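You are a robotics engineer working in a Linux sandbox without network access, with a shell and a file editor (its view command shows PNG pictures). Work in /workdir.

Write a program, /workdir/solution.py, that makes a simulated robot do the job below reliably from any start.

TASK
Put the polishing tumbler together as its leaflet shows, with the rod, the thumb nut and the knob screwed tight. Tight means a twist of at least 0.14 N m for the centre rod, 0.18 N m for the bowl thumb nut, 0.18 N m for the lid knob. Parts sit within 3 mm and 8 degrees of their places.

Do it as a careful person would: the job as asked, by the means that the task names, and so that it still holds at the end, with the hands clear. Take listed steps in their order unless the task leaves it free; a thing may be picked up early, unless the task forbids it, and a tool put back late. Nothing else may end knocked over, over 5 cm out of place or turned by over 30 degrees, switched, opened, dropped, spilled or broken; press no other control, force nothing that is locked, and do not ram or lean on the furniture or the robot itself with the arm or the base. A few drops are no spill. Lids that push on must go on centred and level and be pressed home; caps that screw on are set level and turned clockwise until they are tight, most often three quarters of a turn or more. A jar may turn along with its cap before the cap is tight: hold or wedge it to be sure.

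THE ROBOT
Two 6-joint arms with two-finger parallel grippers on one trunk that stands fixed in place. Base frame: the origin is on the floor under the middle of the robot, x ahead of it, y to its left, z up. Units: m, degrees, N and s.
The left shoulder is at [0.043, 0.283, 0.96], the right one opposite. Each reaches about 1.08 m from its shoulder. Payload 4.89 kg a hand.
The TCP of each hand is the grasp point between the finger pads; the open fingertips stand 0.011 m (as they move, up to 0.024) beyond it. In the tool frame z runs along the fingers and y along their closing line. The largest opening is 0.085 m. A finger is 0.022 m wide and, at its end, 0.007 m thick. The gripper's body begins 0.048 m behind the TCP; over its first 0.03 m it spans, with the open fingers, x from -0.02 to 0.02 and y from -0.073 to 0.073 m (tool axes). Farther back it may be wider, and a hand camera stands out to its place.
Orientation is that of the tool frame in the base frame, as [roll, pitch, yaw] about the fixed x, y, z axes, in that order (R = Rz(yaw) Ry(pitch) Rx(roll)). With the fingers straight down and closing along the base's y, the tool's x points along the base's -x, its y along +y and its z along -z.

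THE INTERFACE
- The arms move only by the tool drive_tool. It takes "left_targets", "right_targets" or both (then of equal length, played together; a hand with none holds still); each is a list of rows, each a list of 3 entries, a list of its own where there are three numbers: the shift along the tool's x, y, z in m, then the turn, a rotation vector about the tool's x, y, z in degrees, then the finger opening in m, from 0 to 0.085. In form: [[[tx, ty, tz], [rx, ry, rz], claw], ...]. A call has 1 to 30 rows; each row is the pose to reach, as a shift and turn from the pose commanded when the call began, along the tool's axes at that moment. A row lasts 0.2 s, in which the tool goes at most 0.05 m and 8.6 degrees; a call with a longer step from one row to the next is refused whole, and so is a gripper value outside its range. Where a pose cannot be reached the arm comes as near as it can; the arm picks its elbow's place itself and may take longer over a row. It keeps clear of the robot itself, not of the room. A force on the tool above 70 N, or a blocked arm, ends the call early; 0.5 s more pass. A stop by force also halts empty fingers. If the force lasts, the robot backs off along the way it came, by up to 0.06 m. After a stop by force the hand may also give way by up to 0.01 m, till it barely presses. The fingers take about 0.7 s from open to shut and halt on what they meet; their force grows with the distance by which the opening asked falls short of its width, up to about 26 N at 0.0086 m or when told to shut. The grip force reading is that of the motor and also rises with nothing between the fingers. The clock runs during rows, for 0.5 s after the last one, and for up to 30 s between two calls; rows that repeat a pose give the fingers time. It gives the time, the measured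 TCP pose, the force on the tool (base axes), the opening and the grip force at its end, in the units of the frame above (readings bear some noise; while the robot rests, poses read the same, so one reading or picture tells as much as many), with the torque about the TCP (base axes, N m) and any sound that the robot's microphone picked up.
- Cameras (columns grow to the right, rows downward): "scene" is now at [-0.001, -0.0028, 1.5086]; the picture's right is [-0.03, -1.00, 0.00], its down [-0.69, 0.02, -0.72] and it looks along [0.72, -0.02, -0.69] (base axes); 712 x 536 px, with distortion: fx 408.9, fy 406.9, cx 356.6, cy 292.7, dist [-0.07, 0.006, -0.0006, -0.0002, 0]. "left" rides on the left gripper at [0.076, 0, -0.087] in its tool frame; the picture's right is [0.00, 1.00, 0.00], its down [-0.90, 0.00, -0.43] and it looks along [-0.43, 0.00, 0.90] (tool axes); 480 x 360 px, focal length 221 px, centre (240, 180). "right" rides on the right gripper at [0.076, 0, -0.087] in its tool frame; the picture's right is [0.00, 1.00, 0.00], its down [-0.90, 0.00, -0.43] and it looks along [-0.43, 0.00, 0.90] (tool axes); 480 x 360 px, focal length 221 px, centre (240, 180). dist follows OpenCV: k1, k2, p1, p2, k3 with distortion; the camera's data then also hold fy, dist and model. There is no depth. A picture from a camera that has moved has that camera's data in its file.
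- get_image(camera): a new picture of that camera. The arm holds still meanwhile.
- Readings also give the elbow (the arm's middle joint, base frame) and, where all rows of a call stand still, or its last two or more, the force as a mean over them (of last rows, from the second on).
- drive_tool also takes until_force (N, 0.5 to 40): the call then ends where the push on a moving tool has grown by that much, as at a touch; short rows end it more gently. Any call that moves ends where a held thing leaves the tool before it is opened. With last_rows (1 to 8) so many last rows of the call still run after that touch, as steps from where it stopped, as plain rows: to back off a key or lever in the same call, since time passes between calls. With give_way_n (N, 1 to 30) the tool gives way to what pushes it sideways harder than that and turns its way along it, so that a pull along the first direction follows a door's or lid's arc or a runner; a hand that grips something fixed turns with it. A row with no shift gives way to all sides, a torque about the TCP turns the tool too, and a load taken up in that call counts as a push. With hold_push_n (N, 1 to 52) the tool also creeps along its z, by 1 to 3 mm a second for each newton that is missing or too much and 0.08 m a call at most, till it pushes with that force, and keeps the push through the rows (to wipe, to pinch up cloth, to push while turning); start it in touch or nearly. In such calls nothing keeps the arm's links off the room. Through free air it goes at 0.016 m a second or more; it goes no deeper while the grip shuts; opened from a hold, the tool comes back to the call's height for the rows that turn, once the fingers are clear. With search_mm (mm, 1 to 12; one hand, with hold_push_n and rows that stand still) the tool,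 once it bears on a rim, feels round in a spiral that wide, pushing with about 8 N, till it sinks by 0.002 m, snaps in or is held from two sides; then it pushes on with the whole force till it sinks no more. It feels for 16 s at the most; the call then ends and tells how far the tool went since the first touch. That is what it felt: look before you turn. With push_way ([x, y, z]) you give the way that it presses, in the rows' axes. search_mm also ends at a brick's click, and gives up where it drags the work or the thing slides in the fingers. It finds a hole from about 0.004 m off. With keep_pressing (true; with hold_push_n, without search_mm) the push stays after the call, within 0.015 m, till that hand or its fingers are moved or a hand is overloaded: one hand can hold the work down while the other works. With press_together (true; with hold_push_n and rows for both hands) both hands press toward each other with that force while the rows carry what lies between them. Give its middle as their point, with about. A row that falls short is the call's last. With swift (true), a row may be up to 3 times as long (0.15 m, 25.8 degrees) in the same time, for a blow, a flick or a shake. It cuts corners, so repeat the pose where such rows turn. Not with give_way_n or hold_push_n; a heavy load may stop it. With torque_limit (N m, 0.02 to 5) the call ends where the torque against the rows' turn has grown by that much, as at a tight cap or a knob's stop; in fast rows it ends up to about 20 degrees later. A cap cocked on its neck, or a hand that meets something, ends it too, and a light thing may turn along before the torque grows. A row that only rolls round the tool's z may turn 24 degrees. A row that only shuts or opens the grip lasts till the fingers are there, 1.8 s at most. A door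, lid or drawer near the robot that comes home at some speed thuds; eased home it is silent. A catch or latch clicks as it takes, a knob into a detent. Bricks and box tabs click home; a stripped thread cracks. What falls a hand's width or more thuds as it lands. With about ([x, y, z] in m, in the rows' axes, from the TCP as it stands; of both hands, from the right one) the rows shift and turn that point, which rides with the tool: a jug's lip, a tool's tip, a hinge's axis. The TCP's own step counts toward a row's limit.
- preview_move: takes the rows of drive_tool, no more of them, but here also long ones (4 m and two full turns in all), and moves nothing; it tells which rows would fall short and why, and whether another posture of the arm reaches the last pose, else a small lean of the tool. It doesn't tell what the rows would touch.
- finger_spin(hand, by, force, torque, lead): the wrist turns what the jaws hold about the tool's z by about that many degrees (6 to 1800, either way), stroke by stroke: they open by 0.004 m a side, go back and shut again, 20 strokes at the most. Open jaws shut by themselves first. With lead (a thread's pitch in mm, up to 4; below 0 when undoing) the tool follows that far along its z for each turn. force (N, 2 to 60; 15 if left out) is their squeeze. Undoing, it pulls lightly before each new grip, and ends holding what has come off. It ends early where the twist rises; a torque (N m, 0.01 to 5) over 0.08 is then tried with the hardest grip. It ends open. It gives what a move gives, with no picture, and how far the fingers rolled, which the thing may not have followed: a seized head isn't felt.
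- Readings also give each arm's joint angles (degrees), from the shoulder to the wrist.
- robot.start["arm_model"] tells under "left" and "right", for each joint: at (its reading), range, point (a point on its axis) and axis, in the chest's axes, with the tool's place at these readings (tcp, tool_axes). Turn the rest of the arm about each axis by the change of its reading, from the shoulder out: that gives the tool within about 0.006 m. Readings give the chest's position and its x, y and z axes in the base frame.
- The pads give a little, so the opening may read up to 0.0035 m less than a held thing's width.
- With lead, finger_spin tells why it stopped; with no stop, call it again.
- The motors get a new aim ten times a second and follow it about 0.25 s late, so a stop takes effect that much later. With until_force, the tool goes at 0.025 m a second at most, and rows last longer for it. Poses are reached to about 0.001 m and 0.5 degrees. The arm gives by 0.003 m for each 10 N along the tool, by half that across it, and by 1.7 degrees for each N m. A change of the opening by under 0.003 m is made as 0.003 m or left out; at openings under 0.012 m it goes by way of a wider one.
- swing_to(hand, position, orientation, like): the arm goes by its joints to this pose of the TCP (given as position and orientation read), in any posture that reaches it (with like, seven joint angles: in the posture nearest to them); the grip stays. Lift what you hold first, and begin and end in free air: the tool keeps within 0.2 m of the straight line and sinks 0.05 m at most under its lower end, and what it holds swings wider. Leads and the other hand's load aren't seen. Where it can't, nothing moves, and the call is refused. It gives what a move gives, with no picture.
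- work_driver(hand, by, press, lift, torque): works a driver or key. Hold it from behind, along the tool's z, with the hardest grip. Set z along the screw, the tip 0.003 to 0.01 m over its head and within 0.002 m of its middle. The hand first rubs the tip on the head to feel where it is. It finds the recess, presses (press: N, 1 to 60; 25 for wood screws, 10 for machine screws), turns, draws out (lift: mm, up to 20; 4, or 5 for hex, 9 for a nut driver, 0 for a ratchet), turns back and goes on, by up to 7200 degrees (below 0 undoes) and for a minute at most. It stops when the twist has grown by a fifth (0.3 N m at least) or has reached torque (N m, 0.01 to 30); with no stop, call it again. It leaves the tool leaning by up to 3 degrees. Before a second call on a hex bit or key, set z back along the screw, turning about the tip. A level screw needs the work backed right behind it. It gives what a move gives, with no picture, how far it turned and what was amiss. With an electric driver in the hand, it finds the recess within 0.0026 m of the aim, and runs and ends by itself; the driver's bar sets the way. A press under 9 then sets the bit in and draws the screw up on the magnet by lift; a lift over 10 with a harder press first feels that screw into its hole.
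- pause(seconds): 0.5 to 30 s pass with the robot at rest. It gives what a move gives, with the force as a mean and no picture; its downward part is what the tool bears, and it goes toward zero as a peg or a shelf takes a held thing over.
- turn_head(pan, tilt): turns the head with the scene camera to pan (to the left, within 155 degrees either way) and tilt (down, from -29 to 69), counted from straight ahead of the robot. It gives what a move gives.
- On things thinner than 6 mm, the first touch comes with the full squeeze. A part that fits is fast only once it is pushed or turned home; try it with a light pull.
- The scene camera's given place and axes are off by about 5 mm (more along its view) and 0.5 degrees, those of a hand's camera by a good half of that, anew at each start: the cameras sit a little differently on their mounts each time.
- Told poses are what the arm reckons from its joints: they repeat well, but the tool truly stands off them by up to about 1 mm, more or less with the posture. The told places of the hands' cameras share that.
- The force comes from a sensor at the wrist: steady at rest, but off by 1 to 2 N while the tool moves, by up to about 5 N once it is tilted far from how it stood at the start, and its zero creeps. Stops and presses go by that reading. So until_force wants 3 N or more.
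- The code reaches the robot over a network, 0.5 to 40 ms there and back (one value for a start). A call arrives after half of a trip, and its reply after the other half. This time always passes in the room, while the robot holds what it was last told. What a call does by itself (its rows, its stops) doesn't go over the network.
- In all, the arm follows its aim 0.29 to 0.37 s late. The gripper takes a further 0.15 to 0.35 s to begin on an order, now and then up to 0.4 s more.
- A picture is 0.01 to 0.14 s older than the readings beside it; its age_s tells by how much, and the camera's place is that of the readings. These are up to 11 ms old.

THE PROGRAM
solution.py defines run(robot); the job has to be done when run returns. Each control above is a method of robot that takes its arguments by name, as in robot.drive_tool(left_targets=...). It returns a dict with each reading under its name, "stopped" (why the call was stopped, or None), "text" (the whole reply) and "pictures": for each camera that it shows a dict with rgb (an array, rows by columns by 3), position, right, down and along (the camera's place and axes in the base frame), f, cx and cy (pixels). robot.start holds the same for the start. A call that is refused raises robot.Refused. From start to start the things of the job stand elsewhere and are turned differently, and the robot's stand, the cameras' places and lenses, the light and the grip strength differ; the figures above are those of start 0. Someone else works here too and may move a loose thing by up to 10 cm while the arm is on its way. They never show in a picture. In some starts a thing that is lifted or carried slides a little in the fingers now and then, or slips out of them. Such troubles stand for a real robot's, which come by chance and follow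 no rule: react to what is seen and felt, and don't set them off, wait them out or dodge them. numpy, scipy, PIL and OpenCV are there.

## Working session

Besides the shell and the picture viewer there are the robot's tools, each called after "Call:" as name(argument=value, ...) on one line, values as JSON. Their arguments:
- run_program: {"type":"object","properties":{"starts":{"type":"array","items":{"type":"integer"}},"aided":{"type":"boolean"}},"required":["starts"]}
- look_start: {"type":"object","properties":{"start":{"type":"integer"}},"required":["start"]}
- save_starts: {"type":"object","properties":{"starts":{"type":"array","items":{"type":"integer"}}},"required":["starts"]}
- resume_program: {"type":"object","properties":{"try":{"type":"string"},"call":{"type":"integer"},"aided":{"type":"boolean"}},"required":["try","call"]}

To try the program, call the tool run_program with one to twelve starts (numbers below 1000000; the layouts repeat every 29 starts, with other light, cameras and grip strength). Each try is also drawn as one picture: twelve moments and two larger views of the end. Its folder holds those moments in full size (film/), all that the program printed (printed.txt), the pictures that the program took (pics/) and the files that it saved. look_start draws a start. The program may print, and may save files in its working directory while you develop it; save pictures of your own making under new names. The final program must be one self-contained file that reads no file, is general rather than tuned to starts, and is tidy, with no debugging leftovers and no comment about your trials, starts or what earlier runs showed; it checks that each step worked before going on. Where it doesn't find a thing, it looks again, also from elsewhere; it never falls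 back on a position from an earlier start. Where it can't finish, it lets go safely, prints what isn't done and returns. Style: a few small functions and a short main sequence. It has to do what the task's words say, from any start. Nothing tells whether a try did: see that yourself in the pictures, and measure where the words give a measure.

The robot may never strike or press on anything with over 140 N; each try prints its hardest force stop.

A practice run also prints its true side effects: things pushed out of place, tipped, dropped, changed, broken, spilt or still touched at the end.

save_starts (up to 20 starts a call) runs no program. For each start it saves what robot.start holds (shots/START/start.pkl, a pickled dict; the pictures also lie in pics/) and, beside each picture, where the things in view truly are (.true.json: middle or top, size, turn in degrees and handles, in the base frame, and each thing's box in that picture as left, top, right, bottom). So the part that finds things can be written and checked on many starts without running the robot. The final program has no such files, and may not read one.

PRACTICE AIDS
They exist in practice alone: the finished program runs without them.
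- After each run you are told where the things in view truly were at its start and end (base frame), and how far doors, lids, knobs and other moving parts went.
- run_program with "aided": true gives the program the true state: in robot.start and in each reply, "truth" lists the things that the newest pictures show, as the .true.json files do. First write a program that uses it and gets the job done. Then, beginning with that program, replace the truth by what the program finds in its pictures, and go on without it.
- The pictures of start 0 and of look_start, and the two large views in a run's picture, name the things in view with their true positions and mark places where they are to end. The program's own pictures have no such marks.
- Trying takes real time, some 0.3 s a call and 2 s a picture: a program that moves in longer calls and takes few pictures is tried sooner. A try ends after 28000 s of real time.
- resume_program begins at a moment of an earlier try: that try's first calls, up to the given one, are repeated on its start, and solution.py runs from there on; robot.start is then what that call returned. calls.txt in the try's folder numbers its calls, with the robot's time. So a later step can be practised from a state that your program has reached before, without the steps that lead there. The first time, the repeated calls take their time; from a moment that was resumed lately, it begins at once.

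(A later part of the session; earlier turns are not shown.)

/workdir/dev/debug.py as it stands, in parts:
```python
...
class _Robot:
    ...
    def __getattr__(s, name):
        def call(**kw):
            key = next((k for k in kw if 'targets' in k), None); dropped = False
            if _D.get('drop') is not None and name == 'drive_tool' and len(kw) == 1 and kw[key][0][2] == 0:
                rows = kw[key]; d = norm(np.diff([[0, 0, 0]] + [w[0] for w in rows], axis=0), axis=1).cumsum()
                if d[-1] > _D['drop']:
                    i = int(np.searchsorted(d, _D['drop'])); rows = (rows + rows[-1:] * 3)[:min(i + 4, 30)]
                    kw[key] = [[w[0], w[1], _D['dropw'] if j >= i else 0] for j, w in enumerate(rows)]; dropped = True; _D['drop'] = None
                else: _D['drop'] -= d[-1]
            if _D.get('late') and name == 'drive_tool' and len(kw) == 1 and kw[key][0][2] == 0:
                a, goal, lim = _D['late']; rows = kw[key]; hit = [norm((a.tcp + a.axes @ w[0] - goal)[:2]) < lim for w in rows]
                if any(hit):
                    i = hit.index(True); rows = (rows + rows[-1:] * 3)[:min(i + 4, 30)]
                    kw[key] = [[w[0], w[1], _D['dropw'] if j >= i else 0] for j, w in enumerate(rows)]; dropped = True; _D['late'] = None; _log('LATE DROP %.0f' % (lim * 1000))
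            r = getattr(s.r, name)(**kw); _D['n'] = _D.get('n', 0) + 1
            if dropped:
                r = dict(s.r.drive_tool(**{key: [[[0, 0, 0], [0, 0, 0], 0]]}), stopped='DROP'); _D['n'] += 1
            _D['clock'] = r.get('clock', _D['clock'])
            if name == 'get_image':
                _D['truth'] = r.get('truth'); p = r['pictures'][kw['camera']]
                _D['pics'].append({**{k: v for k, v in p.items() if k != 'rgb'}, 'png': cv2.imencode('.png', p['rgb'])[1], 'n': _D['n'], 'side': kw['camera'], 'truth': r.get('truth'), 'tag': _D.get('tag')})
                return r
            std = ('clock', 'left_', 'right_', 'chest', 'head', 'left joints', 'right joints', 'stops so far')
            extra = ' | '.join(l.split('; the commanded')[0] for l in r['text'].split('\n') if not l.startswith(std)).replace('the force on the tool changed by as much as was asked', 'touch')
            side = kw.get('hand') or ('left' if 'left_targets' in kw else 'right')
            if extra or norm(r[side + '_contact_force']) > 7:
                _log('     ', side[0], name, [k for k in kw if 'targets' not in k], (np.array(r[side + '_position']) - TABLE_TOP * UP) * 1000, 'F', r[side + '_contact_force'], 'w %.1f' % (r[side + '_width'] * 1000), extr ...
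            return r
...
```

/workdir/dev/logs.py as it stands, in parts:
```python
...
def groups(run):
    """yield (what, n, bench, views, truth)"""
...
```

Call:
run_program(starts=[157,158,159,160,161,162,163,164,169,170,171,172])

```text
start 157: the program ran to its end; ended at 1340 s after 414 calls; force stops 0; side effects: none; picture: runs/034_start157/film.png
truly, at the start (base frame, m): tumbler base middle [0.802, -0.085, 0.771], turned -84.0 degrees; coil spring middle [0.764, 0.089, 0.763], turned -93.0 degrees; coil spring middle [0.804, 0.087, 0.763], turned -117.0 degrees; coil spring middle [0.681, 0.054, 0.748], turned 4.0 degrees; coil spring middle [0.856, 0.123, 0.763], turned -89.0 degrees; motor plate middle [0.858, 0.248, 0.792], turned -89.0 degrees; rubber cushion middle [0.688, 0.244, 0.762], turned -89.0 degrees; tumbler bowl middle [0.875, -0.28, 0.783], turned -90.0 degrees; tumbler lid middle [0.653, -0.313, 0.76], turned 173.0 degrees; lid washer middle [0.655, -0.425, 0.758], turned -90.0 degrees; centre rod middle [1.065, -0.369, 0.752], turned 27.0 degrees; bowl thumb nut middle [0.841, -0.459, 0.755], turned 59.0 degrees; lid knob middle [0.74, -0.46, 0.757], turned -108.0 degrees; bowl board middle [0.785, -0.33, 0.754], turned -90.0 degrees; spring board middle [0.774, 0.206, 0.752], turned -89.0 degrees
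truly, at the end (base frame, m): tumbler base middle [0.802, -0.085, 0.771], turned -84.0 degrees; coil spring middle [0.762, -0.052, 0.805], turned -123.0 degrees; motor plate middle [0.802, -0.085, 0.814], turned -83.0 degrees; rubber cushion middle [0.802, -0.086, 0.827], turned -111.0 degrees; tumbler bowl middle [0.802, -0.084, 0.864], turned -68.0 degrees; tumbler lid middle [0.802, -0.084, 0.905], turned -165.0 degrees; lid knob middle [0.802, -0.085, 0.932], turned 142.0 degrees
                                                                                                                                                                                                                                                                                                                                                                                                                                                                                                                                                                                                                                                                                                                                                                                                                                                                                                                                                                                                                                                                                                                                                                                                                                                                                                                                                                                                                                                                                                                                                                                                                                                                                                                                                                                                                                                                                                                                                                                  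                                                                                                                                                                                                                                                                                                                                                                                                                                                                                                                                                       
SUM t=1340 real=2036 s-0x4 p0 c-0 r-1 b-0 n-0 l-0 w-0 k-0

start 158: the program ran to its end; ended at 1334 s after 420 calls; force stops 0; side effects: none; picture: runs/034_start158/film.png
truly, at the start (base frame, m): tumbler base middle [0.887, -0.07, 0.771], turned -79.0 degrees; coil spring middle [0.699, 0.082, 0.763], turned -6.0 degrees; coil spring middle [0.925, 0.03, 0.748], turned 4.0 degrees; coil spring middle [0.755, 0.075, 0.763], turned -4.0 degrees; coil spring middle [0.857, 0.063, 0.763], turned 14.0 degrees; motor plate middle [0.915, 0.22, 0.792], turned -90.0 degrees; rubber cushion middle [0.745, 0.22, 0.762], turned -90.0 degrees; tumbler bowl middle [0.911, -0.302, 0.783], turned -85.0 degrees; tumbler lid middle [0.732, -0.318, 0.76], turned -85.0 degrees; lid washer middle [0.705, -0.466, 0.758], turned -85.0 degrees; centre rod middle [1.077, -0.425, 0.749], turned -109.0 degrees; bowl thumb nut middle [0.867, -0.419, 0.755], turned -61.0 degrees; lid knob middle [0.814, -0.456, 0.757], turned 5.0 degrees; spring board middle [0.83, 0.18, 0.752], turned -90.0 degrees
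truly, at the end (base frame, m): tumbler base middle [0.866, -0.076, 0.771], turned -80.0 degrees; coil spring middle [0.823, -0.047, 0.805], turned -37.0 degrees; motor plate middle [0.866, -0.076, 0.814], turned -78.0 degrees; tumbler bowl middle [0.866, -0.077, 0.864], turned -75.0 degrees; tumbler lid middle [0.866, -0.077, 0.905], turned -74.0 degrees; centre rod middle [0.866, -0.076, 0.892], turned 93.0 degrees; bowl thumb nut middle [0.866, -0.076, 0.888], turned -135.0 degrees; lid knob middle [0.866, -0.076, 0.932], turned -83.0 degrees
                                                                                                                                                                                                                                                                                                                                                                                                                                                                                                                                                                                                                                                                                                                                                                                                                                                                                                                                                                                                                                                                                                                                                                                                                                                                                                                                                                                                                                                                                                                                                                                                                                                                                                                                                                                                                                                                                                                     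                                                                                                                                                                                                                                                                                                                                                                                                                                                                                                                                                                                                            
SUM t=1334 real=1931 s-0 s-1 s-0x2 p0 c-0 r-1 b-0 n-0 l-1 w-0 k-1

start 159: the program ran to its end; ended at 1366 s after 408 calls; force stops 0; side effects: none; picture: runs/034_start159/film.png
truly, at the start (base frame, m): tumbler base middle [0.818, -0.033, 0.771], turned -89.0 degrees; coil spring middle [0.905, 0.093, 0.755], turned 137.0 degrees; coil spring middle [0.814, 0.118, 0.763], turned 111.0 degrees; coil spring middle [0.866, 0.155, 0.763], turned -87.0 degrees; coil spring middle [0.664, 0.136, 0.748], turned 90.0 degrees; motor plate middle [0.925, 0.283, 0.792], turned -87.0 degrees; rubber cushion middle [0.755, 0.275, 0.762], turned -87.0 degrees; tumbler bowl middle [0.926, -0.238, 0.783], turned -91.0 degrees; tumbler lid middle [0.746, -0.235, 0.76], turned -91.0 degrees; lid washer middle [0.703, -0.379, 0.758], turned -91.0 degrees; centre rod middle [0.973, -0.411, 0.76], turned -50.0 degrees; bowl thumb nut middle [0.885, -0.347, 0.755], turned 19.0 degrees; lid knob middle [0.767, -0.385, 0.757], turned 107.0 degrees; bowl board middle [0.835, -0.286, 0.754], turned -91.0 degrees; spring board middle [0.842, 0.239, 0.752], turned -87.0 degrees
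truly, at the end (base frame, m): tumbler base middle [0.818, -0.033, 0.771], turned -89.0 degrees; coil spring middle [0.78, 0.003, 0.805], turned 110.0 degrees; coil spring middle [0.854, 0.005, 0.805], turned -146.0 degrees; coil spring middle [0.781, -0.071, 0.805], turned 8.0 degrees; motor plate middle [0.818, -0.033, 0.814], turned -88.0 degrees; rubber cushion middle [0.819, -0.034, 0.827], turned -116.0 degrees; tumbler bowl middle [0.818, -0.034, 0.864], turned -75.0 degrees; tumbler lid middle [0.818, -0.033, 0.905], turned -75.0 degrees; lid knob middle [0.818, -0.033, 0.932], turned 20.0 degrees
                                                                                                                                                                                                                                                                                                                                                                                                                                                                                                                                                                                                                                                                                                                                                                                                                                                                                                                                                                                                                                                                                                                                                                                                                                                                                                                                                                                                                                                                                                                                                                                                                                                                                                                                                                                                                                                       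                                                                                                                                                                                                                                                                                                                                                                                                                                                                                                                                                                                                                                                                               
SUM t=1366 real=1956 s1 s-0x2 s-1 p-0 c-0 r-0 b1 n0 l0 w0 k0

start 160: the program ran to its end; ended at 1333 s after 405 calls; force stops 0; side effects: none; picture: runs/034_start160/film.png
truly, at the start (base frame, m): tumbler base middle [0.823, -0.025, 0.771], turned -82.0 degrees; coil spring middle [0.721, 0.112, 0.763], turned 163.0 degrees; coil spring middle [0.772, 0.096, 0.755], turned 16.0 degrees; coil spring middle [0.861, 0.092, 0.755], turned 72.0 degrees; coil spring middle [0.848, 0.173, 0.763], turned -121.0 degrees; motor plate middle [0.915, 0.27, 0.792], turned -90.0 degrees; rubber cushion middle [0.745, 0.27, 0.762], turned -90.0 degrees; tumbler bowl middle [0.906, -0.231, 0.783], turned -88.0 degrees; tumbler lid middle [0.726, -0.238, 0.76], turned -88.0 degrees; lid washer middle [0.692, -0.385, 0.758], turned -88.0 degrees; centre rod middle [1.054, -0.313, 0.749], turned -56.0 degrees; bowl thumb nut middle [0.853, -0.413, 0.755], turned -60.0 degrees; lid knob middle [0.791, -0.347, 0.757], turned 83.0 degrees; spring board middle [0.83, 0.23, 0.752], turned -90.0 degrees; bowl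 board middle [0.818, -0.284, 0.754], turned -88.0 degrees
truly, at the end (base frame, m): tumbler base middle [0.823, -0.025, 0.771], turned -82.0 degrees; coil spring middle [0.781, 0.006, 0.805], turned 171.0 degrees; motor plate middle [0.823, -0.025, 0.814], turned -81.0 degrees; rubber cushion middle [0.824, -0.024, 0.827], turned -110.0 degrees; tumbler bowl middle [0.824, -0.025, 0.864], turned -65.0 degrees; tumbler lid middle [0.823, -0.025, 0.905], turned -64.0 degrees; lid knob middle [0.823, -0.025, 0.932], turned -63.0 degrees
                                                                                                                                                                                                                                                                                                                                                                                                                                                                                                                                                                                                                                                                                                                                                                                                                                                                                                                                                                                                                                                                                                                                                                                                                                                                                                                                                                                                                                                                                                                                                                                                                                                                                                                                                                                                                                                                                                                          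                                                                                                                                                                                                                                                                                                                                                                                                                                                                                                                                                                                                                 
SUM t=1333 real=1911 s0 s-0x3 p-0 c0 r-1 b0 n0 l0 w0 k0

start 161: the program ran to its end; ended at 1695 s after 569 calls; force stops 0; side effects: none; picture: runs/034_start161/film.png
truly, at the start (base frame, m): tumbler base middle [0.871, -0.045, 0.771], turned -88.0 degrees; coil spring middle [0.73, 0.095, 0.763], turned -90.0 degrees; coil spring middle [0.813, 0.072, 0.763], turned 32.0 degrees; coil spring middle [0.714, 0.042, 0.755], turned -31.0 degrees; coil spring middle [0.91, 0.095, 0.763], turned -90.0 degrees; motor plate middle [0.915, 0.22, 0.792], turned -90.0 degrees; rubber cushion middle [0.745, 0.22, 0.762], turned -90.0 degrees; tumbler bowl middle [0.925, -0.28, 0.783], turned -90.0 degrees; tumbler lid middle [0.745, -0.28, 0.76], turned -90.0 degrees; lid washer middle [0.705, -0.425, 0.758], turned -90.0 degrees; centre rod middle [1.073, -0.466, 0.749], turned -101.0 degrees; bowl thumb nut middle [0.857, -0.392, 0.755], turned 142.0 degrees; lid knob middle [0.811, -0.476, 0.753], turned -33.0 degrees; bowl board middle [0.835, -0.33, 0.754], turned -90.0 degrees; spring board middle [0.83, 0.18, 0.752], turned -90.0 degrees
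truly, at the end (base frame, m): tumbler base middle [0.853, -0.051, 0.771], turned -87.0 degrees; coil spring middle [0.888, -0.012, 0.805], turned -65.0 degrees; coil spring middle [0.814, -0.016, 0.805], turned -2.0 degrees; coil spring middle [0.818, -0.09, 0.805], turned 160.0 degrees; motor plate middle [0.853, -0.051, 0.814], turned -86.0 degrees; tumbler bowl middle [0.852, -0.051, 0.864], turned -73.0 degrees; tumbler lid middle [0.852, -0.05, 0.905], turned -73.0 degrees; lid knob middle [0.853, -0.051, 0.932], turned -49.0 degrees
                                                                                                                                                                                                                                                                                                                                                                                                                                                                                                                                                                                                                                                                                                                                                                                                                                                                                                                                                                                                                                                                                                                                                                                                                                                                                                                                                                                                                                                                                                                                                                                                                                                                                                                                                                                                                                                                                                                          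                                                                                                                                                                                                                                                                                                                                                                                                                                                                                                                                     
SUM t=1695 real=2266 T0:held thing left  s-8 s-0 T1:fingers missed s-8 s-0x2 s-1 p-0 c0 r-1 b-0 n-0 T9:held thing left  l-1 w-0 k-1

start 162: the program ran to its end; ended at 1485 s after 464 calls; force stops 0; side effects: none; picture: runs/034_start162/film.png
truly, at the start (base frame, m): tumbler base middle [0.781, -0.032, 0.771], turned -103.0 degrees; coil spring middle [0.654, 0.129, 0.763], turned 106.0 degrees; coil spring middle [0.841, 0.083, 0.748], turned 179.0 degrees; coil spring middle [0.633, 0.095, 0.755], turned -85.0 degrees; coil spring middle [0.801, 0.384, 0.748], turned 2.0 degrees; motor plate middle [0.865, 0.27, 0.792], turned -90.0 degrees; rubber cushion middle [0.695, 0.27, 0.762], turned -90.0 degrees; tumbler bowl middle [0.85, -0.247, 0.783], turned -180.0 degrees; tumbler lid middle [0.68, -0.248, 0.76], turned -86.0 degrees; lid washer middle [0.65, -0.395, 0.758], turned -86.0 degrees; centre rod middle [1.036, -0.31, 0.752], turned 29.0 degrees; bowl thumb nut middle [0.836, -0.391, 0.755], turned 41.0 degrees; lid knob middle [0.754, -0.41, 0.757], turned 152.0 degrees; spring board middle [0.78, 0.23, 0.752], turned -90.0 degrees; bowl board middle [0.773, -0.292, 0.754], turned -86.0 degrees
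truly, at the end (base frame, m): tumbler base middle [0.781, -0.032, 0.771], turned -103.0 degrees; coil spring middle [0.737, -0.059, 0.805], turned -107.0 degrees; motor plate middle [0.781, -0.032, 0.814], turned -103.0 degrees; rubber cushion middle [0.781, -0.033, 0.827], turned -118.0 degrees; tumbler bowl middle [0.78, -0.032, 0.864], turned -162.0 degrees; tumbler lid middle [0.781, -0.032, 0.905], turned -69.0 degrees; lid knob middle [0.781, -0.032, 0.932], turned 67.0 degrees
                                                                                                                                                                                                                                                                                                                                                                                                                                                                                                                                                                                                                                                                                                                                                                                                                                                                                                                                                                                                                                                                                                                                                                                                                                                                                                                                                                                                                                                                                                                                                                                                                                                                                                                                                                                                                                                                                                                                                                                  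                                                                                                                                                                                                                                                                                                                                                                                                                                                                                                                            
SUM t=1485 real=2222 s-0x2 T2:held thing left  s-8 s0x2 p-0 c0 r-1 b0 n-0 l-0 w0 k-0

start 163: the program ran to its end; ended at 1342 s after 426 calls; force stops 0; side effects: none; picture: runs/034_start163/film.png
truly, at the start (base frame, m): tumbler base middle [0.826, -0.082, 0.771], turned -92.0 degrees; coil spring middle [0.857, 0.031, 0.748], turned 179.0 degrees; coil spring middle [0.645, 0.09, 0.763], turned -115.0 degrees; coil spring middle [0.784, 0.073, 0.763], turned -2.0 degrees; coil spring middle [0.736, 0.095, 0.763], turned -47.0 degrees; motor plate middle [0.876, 0.222, 0.792], turned -91.0 degrees; rubber cushion middle [0.706, 0.223, 0.762], turned -91.0 degrees; tumbler bowl middle [0.875, -0.289, 0.783], turned -91.0 degrees; tumbler lid middle [0.662, -0.286, 0.76], turned 20.0 degrees; lid washer middle [0.654, -0.431, 0.758], turned -91.0 degrees; centre rod middle [1.005, -0.451, 0.753], turned -125.0 degrees; bowl thumb nut middle [0.861, -0.437, 0.755], turned -107.0 degrees; lid knob middle [0.734, -0.432, 0.757], turned -91.0 degrees; spring board middle [0.791, 0.182, 0.752], turned -91.0 degrees; bowl board middle [0.785, -0.338, 0.754], turned -91.0 degrees
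truly, at the end (base frame, m): tumbler base middle [0.826, -0.082, 0.771], turned -92.0 degrees; coil spring middle [0.788, -0.118, 0.805], turned -133.0 degrees; coil spring middle [0.791, -0.043, 0.805], turned 13.0 degrees; motor plate middle [0.826, -0.082, 0.814], turned -91.0 degrees; tumbler bowl middle [0.826, -0.082, 0.864], turned -79.0 degrees; tumbler lid middle [0.826, -0.082, 0.905], turned 32.0 degrees; lid washer middle [0.827, -0.082, 0.92], turned -59.0 degrees; centre rod middle [0.826, -0.082, 0.892], turned 111.0 degrees; lid knob middle [0.826, -0.082, 0.932], turned 150.0 degrees
                                                                                                                                                                                                                                                                                                                                                                                                                                                                                                                                                                                                                                                                                                                                                                                                                                                                                                                                                                                                                                                                                                                                                                                                                                                                                                                                                                                                                                                                                                                                                                                                                                                                                                                                                                                                                                                          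                                                                                                                                                                                                                                                                                                                                                                                                                                                                                                                                                                                                                                                        
SUM t=1342 real=1929 s1x2 T2:fingers missed s-8 s1 s-1 p-0 c1 r-0 b1 n0 l0 w1 k0

start 164: the program ran to its end; ended at 1572 s after 503 calls; force stops 0; side effects: none; picture: runs/034_start164/film.png
truly, at the start (base frame, m): tumbler base middle [0.807, -0.02, 0.771], turned -85.0 degrees; coil spring middle [0.632, 0.13, 0.763], turned -79.0 degrees; coil spring middle [0.691, 0.091, 0.748], turned 176.0 degrees; coil spring middle [0.786, 0.193, 0.763], turned -60.0 degrees; coil spring middle [0.83, 0.095, 0.748], turned 6.0 degrees; motor plate middle [0.871, 0.286, 0.792], turned -89.0 degrees; rubber cushion middle [0.701, 0.283, 0.762], turned -89.0 degrees; tumbler bowl middle [0.869, -0.242, 0.783], turned -89.0 degrees; tumbler lid middle [0.689, -0.247, 0.76], turned -89.0 degrees; lid washer middle [0.652, -0.392, 0.758], turned -89.0 degrees; centre rod middle [0.965, -0.347, 0.76], turned 18.0 degrees; bowl thumb nut middle [0.81, -0.364, 0.755], turned 137.0 degrees; lid knob middle [0.715, -0.418, 0.757], turned -58.0 degrees; spring board middle [0.787, 0.244, 0.752], turned -89.0 degrees; bowl board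 middle [0.78, -0.294, 0.754], turned -89.0 degrees
truly, at the end (base frame, m): tumbler base middle [0.807, -0.02, 0.771], turned -85.0 degrees; coil spring middle [0.767, 0.013, 0.805], turned 170.0 degrees; motor plate middle [0.807, -0.02, 0.814], turned -83.0 degrees; rubber cushion middle [0.807, -0.022, 0.827], turned -114.0 degrees; tumbler bowl middle [0.807, -0.02, 0.864], turned -69.0 degrees; tumbler lid middle [0.807, -0.02, 0.905], turned -65.0 degrees; centre rod middle [0.807, -0.02, 0.892], turned 62.0 degrees; bowl thumb nut middle [0.807, -0.02, 0.888], turned 75.0 degrees; lid knob middle [0.807, -0.02, 0.932], turned -138.0 degrees
                                                                                                                                                                                                                                                                                                                                                                                                                                                                                                                                                                                                                                                                                                                                                                                                                                                                                                                                                                                                                                                                                                                                                                                                                                                                                                                                                                                                                                                                                                                                                                                                                                                                                                                                                                                                     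                                                                                                                                                                                                                                                                                                                                                                                                                                                                                                                                                                                                                                                                            
SUM t=1572 real=2120 s-0 s0 T2:held thing left  s-8 s0 s-0 p-0 c0 T6:held thing left  r-8 r-1 b-0 n-0 l-0 w-0 k-0

start 169: the program ran to its end; ended at 1651 s after 544 calls; force stops 0; side effects: none; picture: runs/034_start169/film.png
truly, at the start (base frame, m): tumbler base middle [0.818, -0.022, 0.771], turned -101.0 degrees; coil spring middle [0.794, 0.109, 0.763], turned 15.0 degrees; coil spring middle [0.647, 0.093, 0.755], turned 138.0 degrees; coil spring middle [0.838, 0.123, 0.763], turned 39.0 degrees; coil spring middle [0.697, 0.11, 0.763], turned -93.0 degrees; motor plate middle [0.865, 0.27, 0.792], turned -90.0 degrees; rubber cushion middle [0.695, 0.27, 0.762], turned -90.0 degrees; tumbler bowl middle [0.872, -0.244, 0.783], turned -91.0 degrees; tumbler lid middle [0.692, -0.24, 0.76], turned -91.0 degrees; lid washer middle [0.649, -0.385, 0.758], turned -91.0 degrees; centre rod middle [0.919, -0.365, 0.76], turned 76.0 degrees; bowl thumb nut middle [0.835, -0.421, 0.755], turned 9.0 degrees; lid knob middle [0.729, -0.386, 0.757], turned -91.0 degrees; bowl board middle [0.781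, -0.292, 0.754], turned -91.0 degrees; spring board middle [0.78, 0.23, 0.752], turned -90.0 degrees
truly, at the end (base frame, m): tumbler base middle [0.819, -0.022, 0.771], turned -101.0 degrees; coil spring middle [0.862, 0.008, 0.805], turned 4.0 degrees; coil spring middle [0.789, 0.021, 0.805], turned -4.0 degrees; coil spring middle [0.776, -0.052, 0.805], turned -120.0 degrees; motor plate middle [0.818, -0.022, 0.814], turned -99.0 degrees; tumbler bowl middle [0.819, -0.022, 0.864], turned -73.0 degrees; tumbler lid middle [0.818, -0.022, 0.905], turned -72.0 degrees; lid knob middle [0.818, -0.022, 0.932], turned 175.0 degrees
                                                                                                                                                                                                                                                                                                                                                                                                                                                                                                                                                                                                                                                                                                                                                                                                                                                                                                                                                                                                                                                                                                                                                                                                                                                                                                                                                                                                                                                                                                                                                                                                                                                                                                                                                                                                                    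                                                                                                                                                                                                                                                                                                                                                                                                                                                                                                                                                                                                                                                      
SUM t=1651 real=2282 s0x2 s1 T3:fingers missed s-8 s0 p-0 c-0 r-0 T7:held thing left  b0 T8:held thing left  n0 l0 w0 k0

start 170: the program ran to its end; ended at 1455 s after 449 calls; force stops 0; side effects: none; picture: runs/034_start170/film.png
truly, at the start (base frame, m): tumbler base middle [0.846, -0.02, 0.771], turned -96.0 degrees; coil spring middle [0.81, 0.108, 0.748], turned 179.0 degrees; coil spring middle [0.653, 0.141, 0.763], turned 155.0 degrees; coil spring middle [0.84, 0.105, 0.748], turned -1.0 degrees; coil spring middle [0.766, 0.096, 0.755], turned -142.0 degrees; motor plate middle [0.881, 0.293, 0.792], turned -91.0 degrees; rubber cushion middle [0.711, 0.295, 0.762], turned -91.0 degrees; tumbler bowl middle [0.872, -0.214, 0.783], turned -3.0 degrees; tumbler lid middle [0.689, -0.241, 0.76], turned -92.0 degrees; lid washer middle [0.645, -0.385, 0.758], turned -92.0 degrees; centre rod middle [1.056, -0.373, 0.749], turned -146.0 degrees; bowl thumb nut middle [0.811, -0.368, 0.755], turned -70.0 degrees; lid knob middle [0.748, -0.392, 0.757], turned -41.0 degrees; bowl board middle [0.778, -0.294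, 0.754], turned -92.0 degrees; spring board middle [0.795, 0.254, 0.752], turned -91.0 degrees
truly, at the end (base frame, m): tumbler base middle [0.838, -0.023, 0.771], turned -96.0 degrees; motor plate middle [0.838, -0.023, 0.814], turned -96.0 degrees; rubber cushion middle [0.838, -0.024, 0.827], turned -111.0 degrees; tumbler bowl middle [0.839, -0.023, 0.864], turned 20.0 degrees; tumbler lid middle [0.839, -0.023, 0.905], turned -68.0 degrees; lid knob middle [0.838, -0.023, 0.932], turned -147.0 degrees
                                                                                                                                                                                                                                                                                                                                                                                                                                                                                                                                                                                                                                                                                                                                                                                                                                                                                                                                                                                                                                                                                                                                                                                                                                                                                                                                                                                                                                                                                                                                                                                                                                                                                                                                                                                                                                                                                                                                                     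                                                                                                                                                                                                                                                                                                                                                                                                                                                                                                                                                                                      
SUM t=1455 real=2143 s1x3 s-1 p-0 c-0 r1 b1 n1 l0 w1 k0

start 171: the program ran to its end; ended at 1465 s after 448 calls; force stops 0; side effects: none; picture: runs/034_start171/film.png
truly, at the start (base frame, m): tumbler base middle [0.885, -0.12, 0.771], turned -85.0 degrees; coil spring middle [0.809, 0.001, 0.755], turned 115.0 degrees; coil spring middle [0.877, 0.008, 0.748], turned 177.0 degrees; coil spring middle [0.826, 0.103, 0.763], turned -169.0 degrees; coil spring middle [0.828, 0.052, 0.763], turned 85.0 degrees; motor plate middle [0.917, 0.195, 0.792], turned -90.0 degrees; rubber cushion middle [0.747, 0.195, 0.762], turned -90.0 degrees; tumbler bowl middle [0.928, -0.306, 0.783], turned 180.0 degrees; tumbler lid middle [0.756, -0.368, 0.76], turned 1.0 degrees; lid washer middle [0.705, -0.475, 0.758], turned -90.0 degrees; centre rod middle [0.989, -0.493, 0.76], turned 159.0 degrees; bowl thumb nut middle [0.865, -0.521, 0.752], turned 118.0 degrees; lid knob middle [0.926, -0.489, 0.757], turned 157.0 degrees; spring board middle [0.832, 0.155, 0.752], turned -90.0 degrees; bowl board middle [0.835, -0.38, 0.754], turned -90.0 degrees
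truly, at the end (base frame, m): tumbler base middle [0.882, -0.121, 0.771], turned -87.0 degrees; coil spring middle [0.917, -0.082, 0.805], turned 133.0 degrees; coil spring middle [0.843, -0.086, 0.805], turned 115.0 degrees; motor plate middle [0.882, -0.121, 0.814], turned -86.0 degrees; tumbler bowl middle [0.883, -0.12, 0.864], turned -176.0 degrees; tumbler lid middle [0.883, -0.12, 0.905], turned 8.0 degrees; lid washer middle [0.882, -0.12, 0.92], turned -61.0 degrees; lid knob middle [0.882, -0.121, 0.932], turned 33.0 degrees
                                                                                                                                                                                                                                                                                                                                                                                                                                                                                                                                                                                                                                                                                                                                                                                                                                                                                                                                                                                                                                                                                                                                                                                                                                                                                                                                                                                                                                                                                                                                                                                                                                                                                                                                                                                                                                                                                                                              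                                                                                                                                                                                                                                                                                                                                                                                                                                                                                                                                                                                        
SUM t=1465 real=2161 s-1x2 s-0 s0 p0 c-1 r-2 b-1 T8:not seen n-1 l-1 w-1 k-1

start 172: the program ran to its end; ended at 1393 s after 459 calls; force stops 0; side effects: none; picture: runs/034_start172/film.png
truly, at the start (base frame, m): tumbler base middle [0.761, -0.049, 0.771], turned -89.0 degrees; coil spring middle [0.714, 0.13, 0.763], turned -23.0 degrees; coil spring middle [0.838, 0.092, 0.755], turned 92.0 degrees; coil spring middle [0.759, 0.138, 0.763], turned 179.0 degrees; coil spring middle [0.863, 0.169, 0.763], turned -86.0 degrees; motor plate middle [0.858, 0.294, 0.792], turned -86.0 degrees; rubber cushion middle [0.689, 0.281, 0.762], turned -86.0 degrees; tumbler bowl middle [0.875, -0.23, 0.783], turned -90.0 degrees; tumbler lid middle [0.695, -0.23, 0.76], turned -90.0 degrees; lid washer middle [0.655, -0.375, 0.758], turned -90.0 degrees; centre rod middle [0.897, -0.336, 0.76], turned 41.0 degrees; bowl thumb nut middle [0.838, -0.397, 0.755], turned 123.0 degrees; lid knob middle [0.726, -0.35, 0.757], turned -25.0 degrees; spring board middle [0.777, 0.248, 0.752], turned -86.0 degrees; bowl board middle [0.785, -0.28, 0.754], turned -90.0 degrees
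truly, at the end (base frame, m): tumbler base middle [0.761, -0.049, 0.771], turned -89.0 degrees; coil spring middle [0.724, -0.086, 0.805], turned 84.0 degrees; motor plate middle [0.761, -0.049, 0.814], turned -89.0 degrees; rubber cushion middle [0.76, -0.047, 0.827], turned -115.0 degrees; tumbler bowl middle [0.761, -0.049, 0.864], turned -75.0 degrees; tumbler lid middle [0.761, -0.049, 0.905], turned -72.0 degrees; lid knob middle [0.761, -0.049, 0.932], turned -127.0 degrees
                                                                                                                                                                                                                                                                                                                                                                                                                                                                                                                                                                                                                                                                                                                                                                                                                                                                                                                                                                                                                                                                                                                                                                                                                                                                                                                                                                                                                                                                                                                                                                                                                                                                                                                                                                                                                                                                                                                                                                                     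                                                                                                                                                                                                                                                                                                                                                                                                                                                                                                                              
SUM t=1393 real=1986 s0x3 T3:fingers missed s-8 s0 p-0 c0 r-1 b0 n-0 l-0 w-0 k0
```

View /workdir/runs/034_start171/film.png

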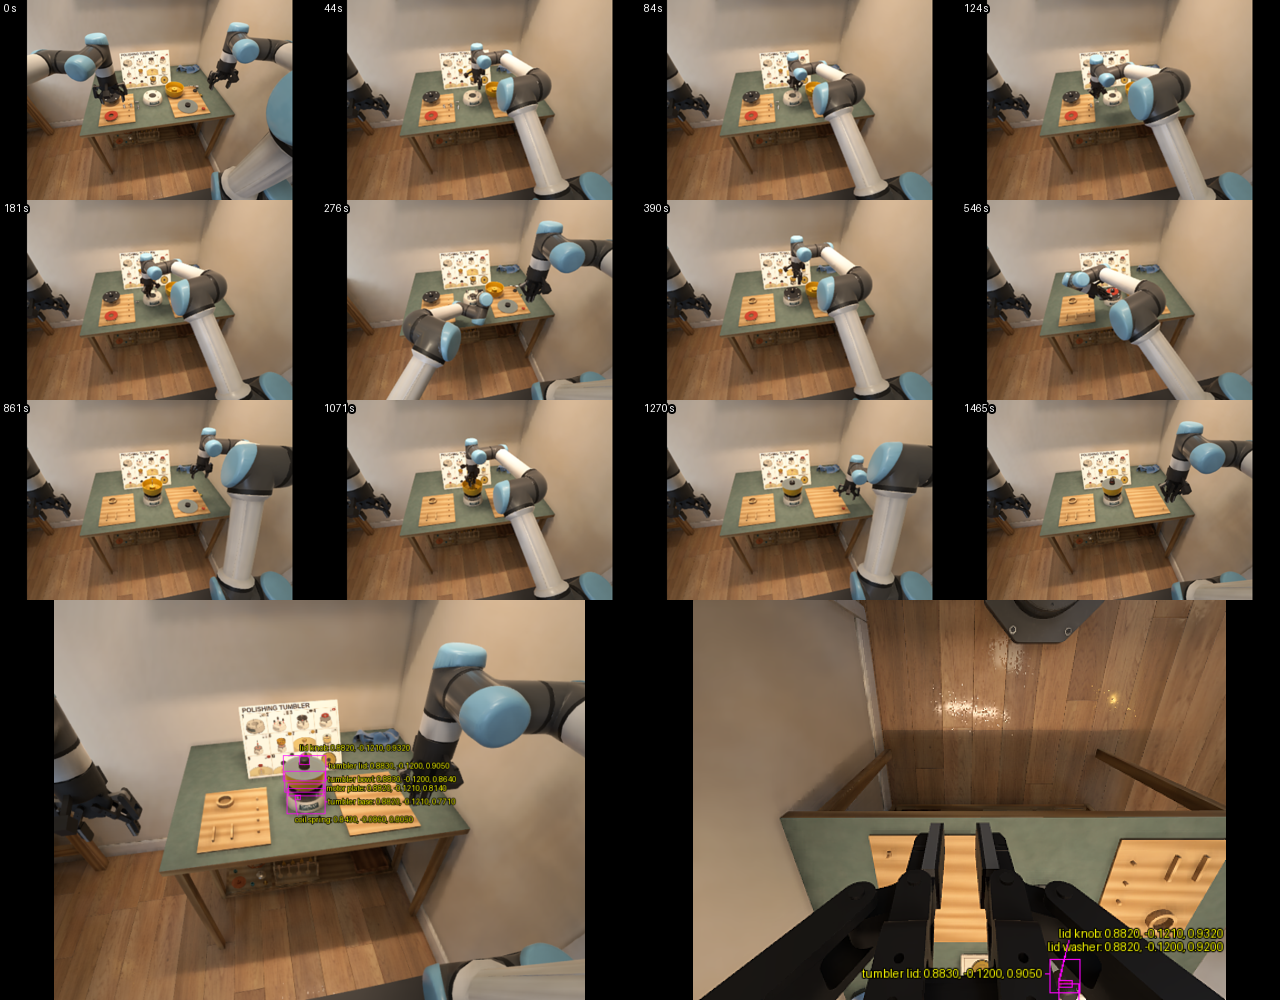

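```bash
cd /workdir; ls runs/034_start171 runs/034_start171/film; grep -E "survey|TROUBLE" runs/034_start171/printed.txt | cut -c1-120; grep -h "finger_spin" runs/03[34]*/printed.txt | grep -o "stopped.*" | sort | uniq -c
```

```text
runs/034_start171:
calls.txt
film
film.png
log.pkl
pics
printed.txt
solution.py

runs/034_start171/film:
00_0s.png
01_44s.png
02_84s.png
03_124s.png
04_181s.png
05_276s.png
06_390s.png
07_546s.png
08_861s.png
09_1071s.png
10_1270s.png
11_1465s.png
[  29 #19]   survey base at [ 883.6 -120.1    0. ] tilt 0 hd 0 turn 0.0 sc 0.00
[  29 #19]   survey bowl at [ 926.5 -306.4    8. ] tilt 0 hd 0 turn 0.0 sc 0.75
[  29 #19]   survey motor plate at [918.3 197.2   8. ] tilt 0 hd 0 turn 0.0 sc 0.77
[  29 #19]   survey lid at [ 754.4 -368.3    7.6] tilt 0 hd 0 turn 0.0 sc 0.89
[  29 #19]   survey cushion at [748.8 198.1  16.1] tilt 0 hd 0 turn 0.0 sc 0.66
[  29 #19]   survey washer at [ 703.5 -475.3   15. ] tilt 0 hd 0 turn 0.0 sc 0.85
[  29 #19]   survey knob at [ 924.8 -490.     8. ] tilt 0 hd 0 turn 0.0 sc 0.79
[  29 #19]   survey centre rod at [ 972.4 -537.3   20.5] tilt 90 hd 70 turn 0.0 sc 0.67
[  29 #19]   survey spring at [808.7   2.3  -1. ] tilt 0 hd 0 turn 0.0 sc 0.63
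[  29 #19]   survey spring at [827.5  53.3   7. ] tilt 0 hd 0 turn 0.0 sc 0.59
[  29 #19]   survey spring at [824.7 104.6   7. ] tilt 0 hd 0 turn 0.0 sc 0.64
[  29 #19]   survey spring at [877.6  23.9   8.5] tilt 90 hd -98 turn 0.0 sc 0.55
[ 834 #296] TROUBLE the thumb nut is not to be seen
[ 865 #316]   survey base at [ 883.2 -121.2    0. ] tilt 0 hd 0 turn -40.5 sc 0.00
[ 865 #316]   survey lid at [ 757.9 -368.6    8.1] tilt 0 hd 0 turn 0.0 sc 0.89
[ 865 #316]   survey washer at [ 706.8 -475.7   15.1] tilt 0 hd 0 turn 0.0 sc 0.93
[ 865 #316]   survey thumb nut at [ 864.6 -518.8    0. ] tilt 0 hd 0 turn 0.0 sc 0.42
[ 865 #316]   survey knob at [ 928.  -490.4    8. ] tilt 0 hd 0 turn 0.0 sc 0.76
[ 865 #316]   survey thumb nut at [915.4 -56.4 165. ] tilt 108 hd -127 turn 0.0 sc 0.48
    144 stopped: the twist at the wrist rose to the torque asked for
```

```bash
cd /workdir/dev; cat > t39.py <<'EOF'
from logs import *
for run in sys.argv[1:]:
    last=None; out=[]
    for what,name,n,load,T in groups(run):
        D={t['name']:t for t in T}
        if 'centre rod' in D and D['centre rod']['centre'][2]>0.885 and what!='hand':
            s=tuple(round(D[k]['yaw']) if k in D and D[k]['centre'][2]>0.8 else None for k in ('motor plate','centre rod','bowl thumb nut','lid knob'))
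            if s!=last: out.append('%d:%s'%(n,s)); last=s
    print(run,' '.join(out).replace('None','-').replace(', ',','))
print(T[0])
EOF
OMP_NUM_THREADS=1 python t39.py 029_start46 029_start47 029_start52 029_start54 029_start116
```

```text
029_start46 439:(-103,129,-,-) 542:(-103,129,-26,-) 662:(-101,131,-24,51)
029_start47 384:(0,-139,-,-) 447:(-2,-140,174,-) 612:(-2,-140,174,150)
029_start52 361:(-76,77,-,-) 429:(-78,75,-,-) 463:(-78,75,-73,-) 472:(-78,75,-72,-) 607:(-78,76,-70,-69)
029_start54 305:(-95,-3,-,-) 406:(-95,-3,-155,-)
029_start116 602:(-82,-102,-,-) 667:(-83,-90,113,-) 763:(-82,-89,114,-) 836:(-82,-89,114,-131)
{'name': 'tumbler base', 'centre': [0.848, -0.039, 0.771], 'size': [0.156, 0.156, 0.062], 'yaw': -82.0, 'tilt': 0, 'foot_top_z': [0.74, 0.802]}
```

```bash
cd /workdir; awk '/#586\]/,/#668\]/' runs/029_start116/printed.txt | sed "s/\['hand.*lead'\]//; s/drive_tool//; s/(right hand)//" | cut -c1-190 | head -40; cd dev; cat > t40.py <<'EOF'
from logs import *
for what,name,n,load,T in groups('029_start116'):
    if 585<n<700: print(n,what,name,[(t['name'],t['centre'],t['yaw'],t['tilt']) for t in T if t['name'] in('centre rod','bowl thumb nut')])
EOF
python t40.py
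```

```text
[1376 #586]   in hand centre rod at [848.4 -40.1 131.1] tilt 0 hd 173 turn 83.1 sc 0.71 | ERR [-0.7 -0.1 -0.4] tilt 0 turn 33 tool tilt 0 yaw -7 w 25.0
[1379 #587]       r  ['until_force'] [848.5 -39.8 156.7] F [0.2, 1.2, 2.2] w 25.0 stopped in row 12 : touch
[1380 #588]       r  ['until_force'] [848.5 -39.8 156.7] F [0.8, 1.5, 1.9] w 25.0 stopped in row 3 : touch
[1380 #588]   lowered [ 0.3  0.1 -0.5]
[1380 #588]   inserted [ 0.3  0.1 -0.5]
[1449 #591]       r finger_spin  [848.9 -39.1 154.1] F [0.2, 1.1, 1.1] w 37.8 fingers rolled: 1030.0 | strokes: 7
[1521 #593]       r finger_spin  [847.4 -38.6 150.9] F [0.4, 1.1, 1.5] w 37.8 fingers rolled: 1030.0 | strokes: 7
[1541 #595]       r finger_spin  [848.  -39.8 149.6] F [0.4, 1.7, 1.7] w 37.8 fingers rolled: 82.0 | strokes: 3 | stopped: the twist at the wrist rose to the torque asked for
[1558 #597]       r finger_spin  [847.9 -39.5 150. ] F [0.0, 1.5, 1.3] w 37.8 fingers rolled: 1.0 | strokes: 2 | stopped: the twist at the wrist rose to the torque asked for
[1564 #600]       r  ['until_force'] [848.3 -40.1 157.4] F [0.0, 1.8, 2.5] w 12.9 stopped in row 14 : touch
[1565 #601]       r  ['until_force'] [848.3 -39.9 157.4] F [0.1, 1.5, 2.3] w 12.9 stopped in row 4 : touch
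[1565 #601]   FELT centre rod -0.8
[1565 #602]   seat centre rod at [848.4 -40.  107. ] tilt 0 hd 0 turn -37.0 sc 0.00 | ERR [ 0.4 -1.  -0.5] tilt 0 turn 33
[1584 #611] inspect right bowl at [ 872.7 -277.7    8. ] tilt 0 hd 0 turn 0.0 sc 0.73 | ERR [-0.3 -0.7  0. ] tilt 0 turn 47
[1584 #611]   pick tool tilt 10 roll 1 width 44 open 56 bite 10.1 cost 72
[1595 #615]   gripped w 44.1 [ 870.  -277.7   71.2]
[1601 #619]   in hand bowl at [847.9 -41.  208.5] tilt 0 hd -33 turn 82.8 sc 0.73 | ERR [-0.  -0.1  0.5] tilt 0 turn 40 tool tilt 10 yaw -7 w 44.1
[1614 #621]       r  ['until_force'] [845.9 -40.1 156.3] F [0.6, 1.2, 1.6] w 44.1 stopped in row 30 : touch
[1616 #622]       r  ['until_force'] [845.7 -40.1 156.3] F [0.5, 1.5, 1.9] w 44.1 stopped in row 4 : touch
[1616 #622]   lowered [ 0.  -0.5  4.1]
[1633 #623]       r  ['hold_push_n', 'search_mm', 'push_way'] [842.9 -39.  152.2] F [2.7, -0.6, 6.3] w 44.1 the right tool went since the first touch: [-0.003, 0.0011, -0.0042]
[1634 #624]       r  ['until_force'] [842.9 -39.  152.2] F [1.1, 1.3, 2.0] w 44.1 stopped in row 4 : touch
[1635 #625]       r  ['until_force'] [842.8 -38.8 152.2] F [1.5, 1.3, 1.7] w 44.1 stopped in row 3 : touch
[1635 #625]   inserted [-2.9  0.8  0. ]
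[1642 #629]       r  ['until_force'] [848.5 -39.9 165. ] F [0.3, 1.8, 2.3] w 22.2 stopped in row 13 : touch
[1643 #630]       r  ['until_force'] [848.4 -39.9 165. ] F [0.6, 2.0, 2.3] w 22.2 stopped in row 4 : touch
[1643 #630]   FELT bowl 0.0
[1643 #631]   seat bowl at [848.4 -40.   89. ] tilt 0 hd 0 turn -37.0 sc 0.00 | ERR [ 2.4 -1.   0. ] tilt 0 turn 39
[1662 #640] inspect right thumb nut at [ 940.4 -403.8    8. ] tilt 0 hd 0 turn 0.0 sc 0.82 | ERR [-0.6  0.2  0. ] tilt 0 turn 39
[1662 #640]   pick tool tilt 10 roll 8 width 28 open 40 bite 9.1 cost 38
[1672 #644]   gripped w 27.7 [ 937.7 -403.1   36.6]
[1678 #648]   in hand thumb nut at [848.3 -39.9 208.1] tilt 0 hd 159 turn 38.0 sc 0.82 | ERR [0.2 0.1 1.1] tilt 1 turn 80 tool tilt 10 yaw 23 w 27.7
[1685 #649]       r  ['until_force'] [846.  -40.7 183. ] F [1.0, 1.5, 1.8] w 27.7 stopped in row 30 : touch
[1686 #650]       r  ['until_force'] [845.9 -40.8 183. ] F [1.1, 1.5, 1.7] w 27.7 stopped in row 3 : touch
[1686 #650]   lowered [0.1 0.2 6.4]
[1696 #651]       r  ['hold_push_n', 'search_mm', 'push_way'] [845.2 -38.  178.4] F [-0.2, -0.2, 1.1] w 27.7 the right tool went since the first touch: [-0.0008, 0.003, -0.0046] | stopped in
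[1698 #652]       r  ['until_force'] [845.2 -38.4 178.1] F [0.8, 0.0, 1.1] w 27.7 stopped in row 3 : touch
[1699 #653]       r  ['until_force'] [845.3 -38.4 178.1] F [0.7, 0.0, 1.6] w 27.7 stopped in row 3 : touch
[1699 #653]   inserted [-0.5  2.6  1.5]
[1768 #656]       r finger_spin  [847.9 -39.1 171.3] F [0.9, 1.9, 1.5] w 41.7 fingers rolled: 1060.0 | strokes: 7
586 hand None [('centre rod', [0.849, -0.04, 0.916], -102.0, 0), ('bowl thumb nut', [0.941, -0.404, 0.755], 174.0, 0)]
602 felt None [('centre rod', [0.848, -0.039, 0.892], -102.0, 0), ('bowl thumb nut', [0.941, -0.404, 0.755], 174.0, 0)]
611 inspect 0 bowl [('centre rod', [0.848, -0.039, 0.892], -102.0, 0), ('bowl thumb nut', [0.941, -0.404, 0.755], 174.0, 0)]
619 hand None [('centre rod', [0.848, -0.039, 0.892], -102.0, 0), ('bowl thumb nut', [0.941, -0.404, 0.755], 174.0, 0)]
631 felt None [('centre rod', [0.847, -0.039, 0.892], -102.0, 0), ('bowl thumb nut', [0.941, -0.404, 0.755], 174.0, 0)]
640 inspect 2 thumb nut [('centre rod', [0.847, -0.039, 0.892], -102.0, 0), ('bowl thumb nut', [0.941, -0.404, 0.755], 174.0, 0)]
648 hand None [('centre rod', [0.847, -0.039, 0.892], -102.0, 0), ('bowl thumb nut', [0.848, -0.04, 0.954], -145.0, 1)]
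667 felt None [('centre rod', [0.848, -0.039, 0.892], -90.0, 0), ('bowl thumb nut', [0.848, -0.039, 0.888], 113.0, 0)]
676 inspect 0 lid [('centre rod', [0.848, -0.039, 0.892], -90.0, 0), ('bowl thumb nut', [0.848, -0.039, 0.888], 113.0, 0)]
684 hand None [('centre rod', [0.848, -0.039, 0.892], -90.0, 0), ('bowl thumb nut', [0.848, -0.039, 0.888], 113.0, 0)]
692 felt None [('centre rod', [0.849, -0.039, 0.892], -90.0, 0), ('bowl thumb nut', [0.849, -0.039, 0.888], 113.0, 0)]
```

```bash
cd /workdir; awk '/#653\]/,/#668\]/' runs/029_start116/printed.txt | sed "s/\['hand.*lead'\]//; s/drive_tool//; s/(right hand)//" | cut -c1-190 | head -12; cd dev; cat > t40.py <<'EOF'
from logs import *
for run in sys.argv[1:]:
    L=pickle.load(open(f'/workdir/runs/{run}/log.pkl','rb'))
    for f in sorted(glob.glob(f'/workdir/runs/{run}/more*.pkl')): L['pics']+=pickle.load(open(f,'rb'))
    R=[];N=[]; pl=None
    for p in L['pics']:
        D={t['name']:t for t in p['truth'] or []}
        r,n,P,k=(D.get(x) for x in('centre rod','bowl thumb nut','motor plate','lid knob'))
        if P: pl=P['yaw']
        if r and abs(r['centre'][2]-0.892)<0.002:
            st='k' if k and 0.92<k['centre'][2]<0.934 else 'n' if n and 0.88<n['centre'][2]<0.89 else 'r'
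            v=(st,round((r['yaw']-pl)%360))
            if v not in R: R.append(v)
            if n and st!='r':
                v=(st,round((n['yaw']-r['yaw'])%360))
                if v not in N: N.append(v)
    f=lambda X:' '.join('%s%+d'%(s,(v-X[0][1]+180)%360-180) for s,v in X)
    print(run,'rod-plate',f(R),'| nut-rod',f(N))
EOF
python t40.py $(cd ../runs; ls -d 0{10,14,20,24,27,29}_*/log.pkl | cut -d/ -f1)
```

```text
[1699 #653]       r  ['until_force'] [845.3 -38.4 178.1] F [0.7, 0.0, 1.6] w 27.7 stopped in row 3 : touch
[1699 #653]   inserted [-0.5  2.6  1.5]
[1768 #656]       r finger_spin  [847.9 -39.1 171.3] F [0.9, 1.9, 1.5] w 41.7 fingers rolled: 1060.0 | strokes: 7
[1840 #658]       r finger_spin  [847.5 -38.7 167.8] F [0.5, 1.7, 1.5] w 41.7 fingers rolled: 1060.0 | strokes: 7
[1871 #660]       r finger_spin  [848.4 -39.4 167.6] F [0.5, 1.5, 1.8] w 41.7 fingers rolled: 162.0 | strokes: 4 | stopped: the twist at the wrist rose to the torque asked for
[1886 #662]       r finger_spin  [848.  -39.5 168.5] F [0.8, 1.4, 1.5] w 41.7 fingers rolled: 1.0 | strokes: 2 | stopped: the twist at the wrist rose to the torque asked for
[1892 #665]       r  ['until_force'] [848.8 -40.4 178.9] F [0.7, 1.6, 2.5] w 13.7 stopped in row 13 : touch
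[1893 #666]       r  ['until_force'] [848.8 -40.4 178.9] F [0.9, 1.5, 2.8] w 13.7 stopped in row 4 : touch
[1893 #666]   FELT thumb nut -0.3
[1893 #667]   seat thumb nut at [848.4 -40.  141. ] tilt 0 hd 0 turn -37.0 sc 0.00 | ERR [ 0.4 -1.   0. ] tilt 0 turn 68
[1912 #676] inspect right lid at [ 736.9 -247.     7.5] tilt 0 hd 0 turn 0.0 sc 0.91 | ERR [-0.1 -0.   0. ] tilt 0 turn 58
[1912 #676]   pick tool tilt 0 roll 3 width 39 open 51 bite 13.0 cost 33
010_start0 rod-plate  | nut-rod 
010_start2 rod-plate r+0 n+0 | nut-rod n+0
010_start3 rod-plate r+0 n+0 k+0 | nut-rod n+0 k+0
010_start8 rod-plate r+0 n+0 k+0 | nut-rod n+0 k+0
014_start1 rod-plate r+0 n+8 k+7 | nut-rod n+0 k+0
014_start10 rod-plate r+0 r+1 n+0 k+1 | nut-rod n+0 k-1
014_start13 rod-plate r+0 r+1 n+0 k+0 | nut-rod n+0 k+1
014_start15 rod-plate r+0 n+0 | nut-rod n+0
014_start5 rod-plate r+0 n+0 n+1 k+0 | nut-rod n+0 k+1
014_start6 rod-plate r+0 n-1 k-1 | nut-rod n+0 k+0
014_start7 rod-plate r+0 n+0 | nut-rod n+0
020_start43 rod-plate r+0 n+1 k+1 | nut-rod n+0 k+0
020_start9 rod-plate r+0 n+0 k-1 | nut-rod n+0 k+0
024_start59 rod-plate  | nut-rod 
024_start60 rod-plate r+0 n+0 | nut-rod n+0 n+1
024_start62 rod-plate  | nut-rod 
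024_start63 rod-plate r+0 n-1 k+0 | nut-rod n+0 k+0
024_start64 rod-plate r+0 n+1 n+0 k+0 | nut-rod n+0 n+1 k+0
024_start65 rod-plate r+0 n+0 k+0 | nut-rod n+0 k-1
024_start69 rod-plate r+0 n+1 | nut-rod n+0
024_start71 rod-plate r+0 n-1 k-1 | nut-rod n+0 k+0
024_start72 rod-plate r+0 n+0 k+0 | nut-rod n+0 k-1
024_start73 rod-plate r+0 n+0 | nut-rod n+0
027_start87 rod-plate  | nut-rod 
027_start88 rod-plate r+0 | nut-rod 
027_start92 rod-plate r+0 n+0 | nut-rod n+0
027_start93 rod-plate  | nut-rod 
027_start94 rod-plate  | nut-rod 
027_start98 rod-plate  | nut-rod 
027_start99 rod-plate  | nut-rod 
029_start116 rod-plate r+0 n+13 k+13 | nut-rod n+0 k+0
029_start118 rod-plate  | nut-rod 
029_start45 rod-plate  | nut-rod 
029_start46 rod-plate r+0 n+0 k+0 | nut-rod n+0 k+0
029_start47 rod-plate r+0 n+1 k+1 | nut-rod n+0 k+0
029_start48 rod-plate r+0 n+0 k+1 | nut-rod n+0 k+0
029_start49 rod-plate  | nut-rod 
029_start50 rod-plate r+0 n-1 | nut-rod n+0
029_start51 rod-plate r+0 r+1 n+0 k+0 | nut-rod n+0 k+0
029_start52 rod-plate r+0 n+0 k+1 | nut-rod n+0 n+1 k+2
029_start54 rod-plate r+0 n+0 | nut-rod n+0
029_start55 rod-plate r+0 n+0 k+0 | nut-rod n+0 k+0
```

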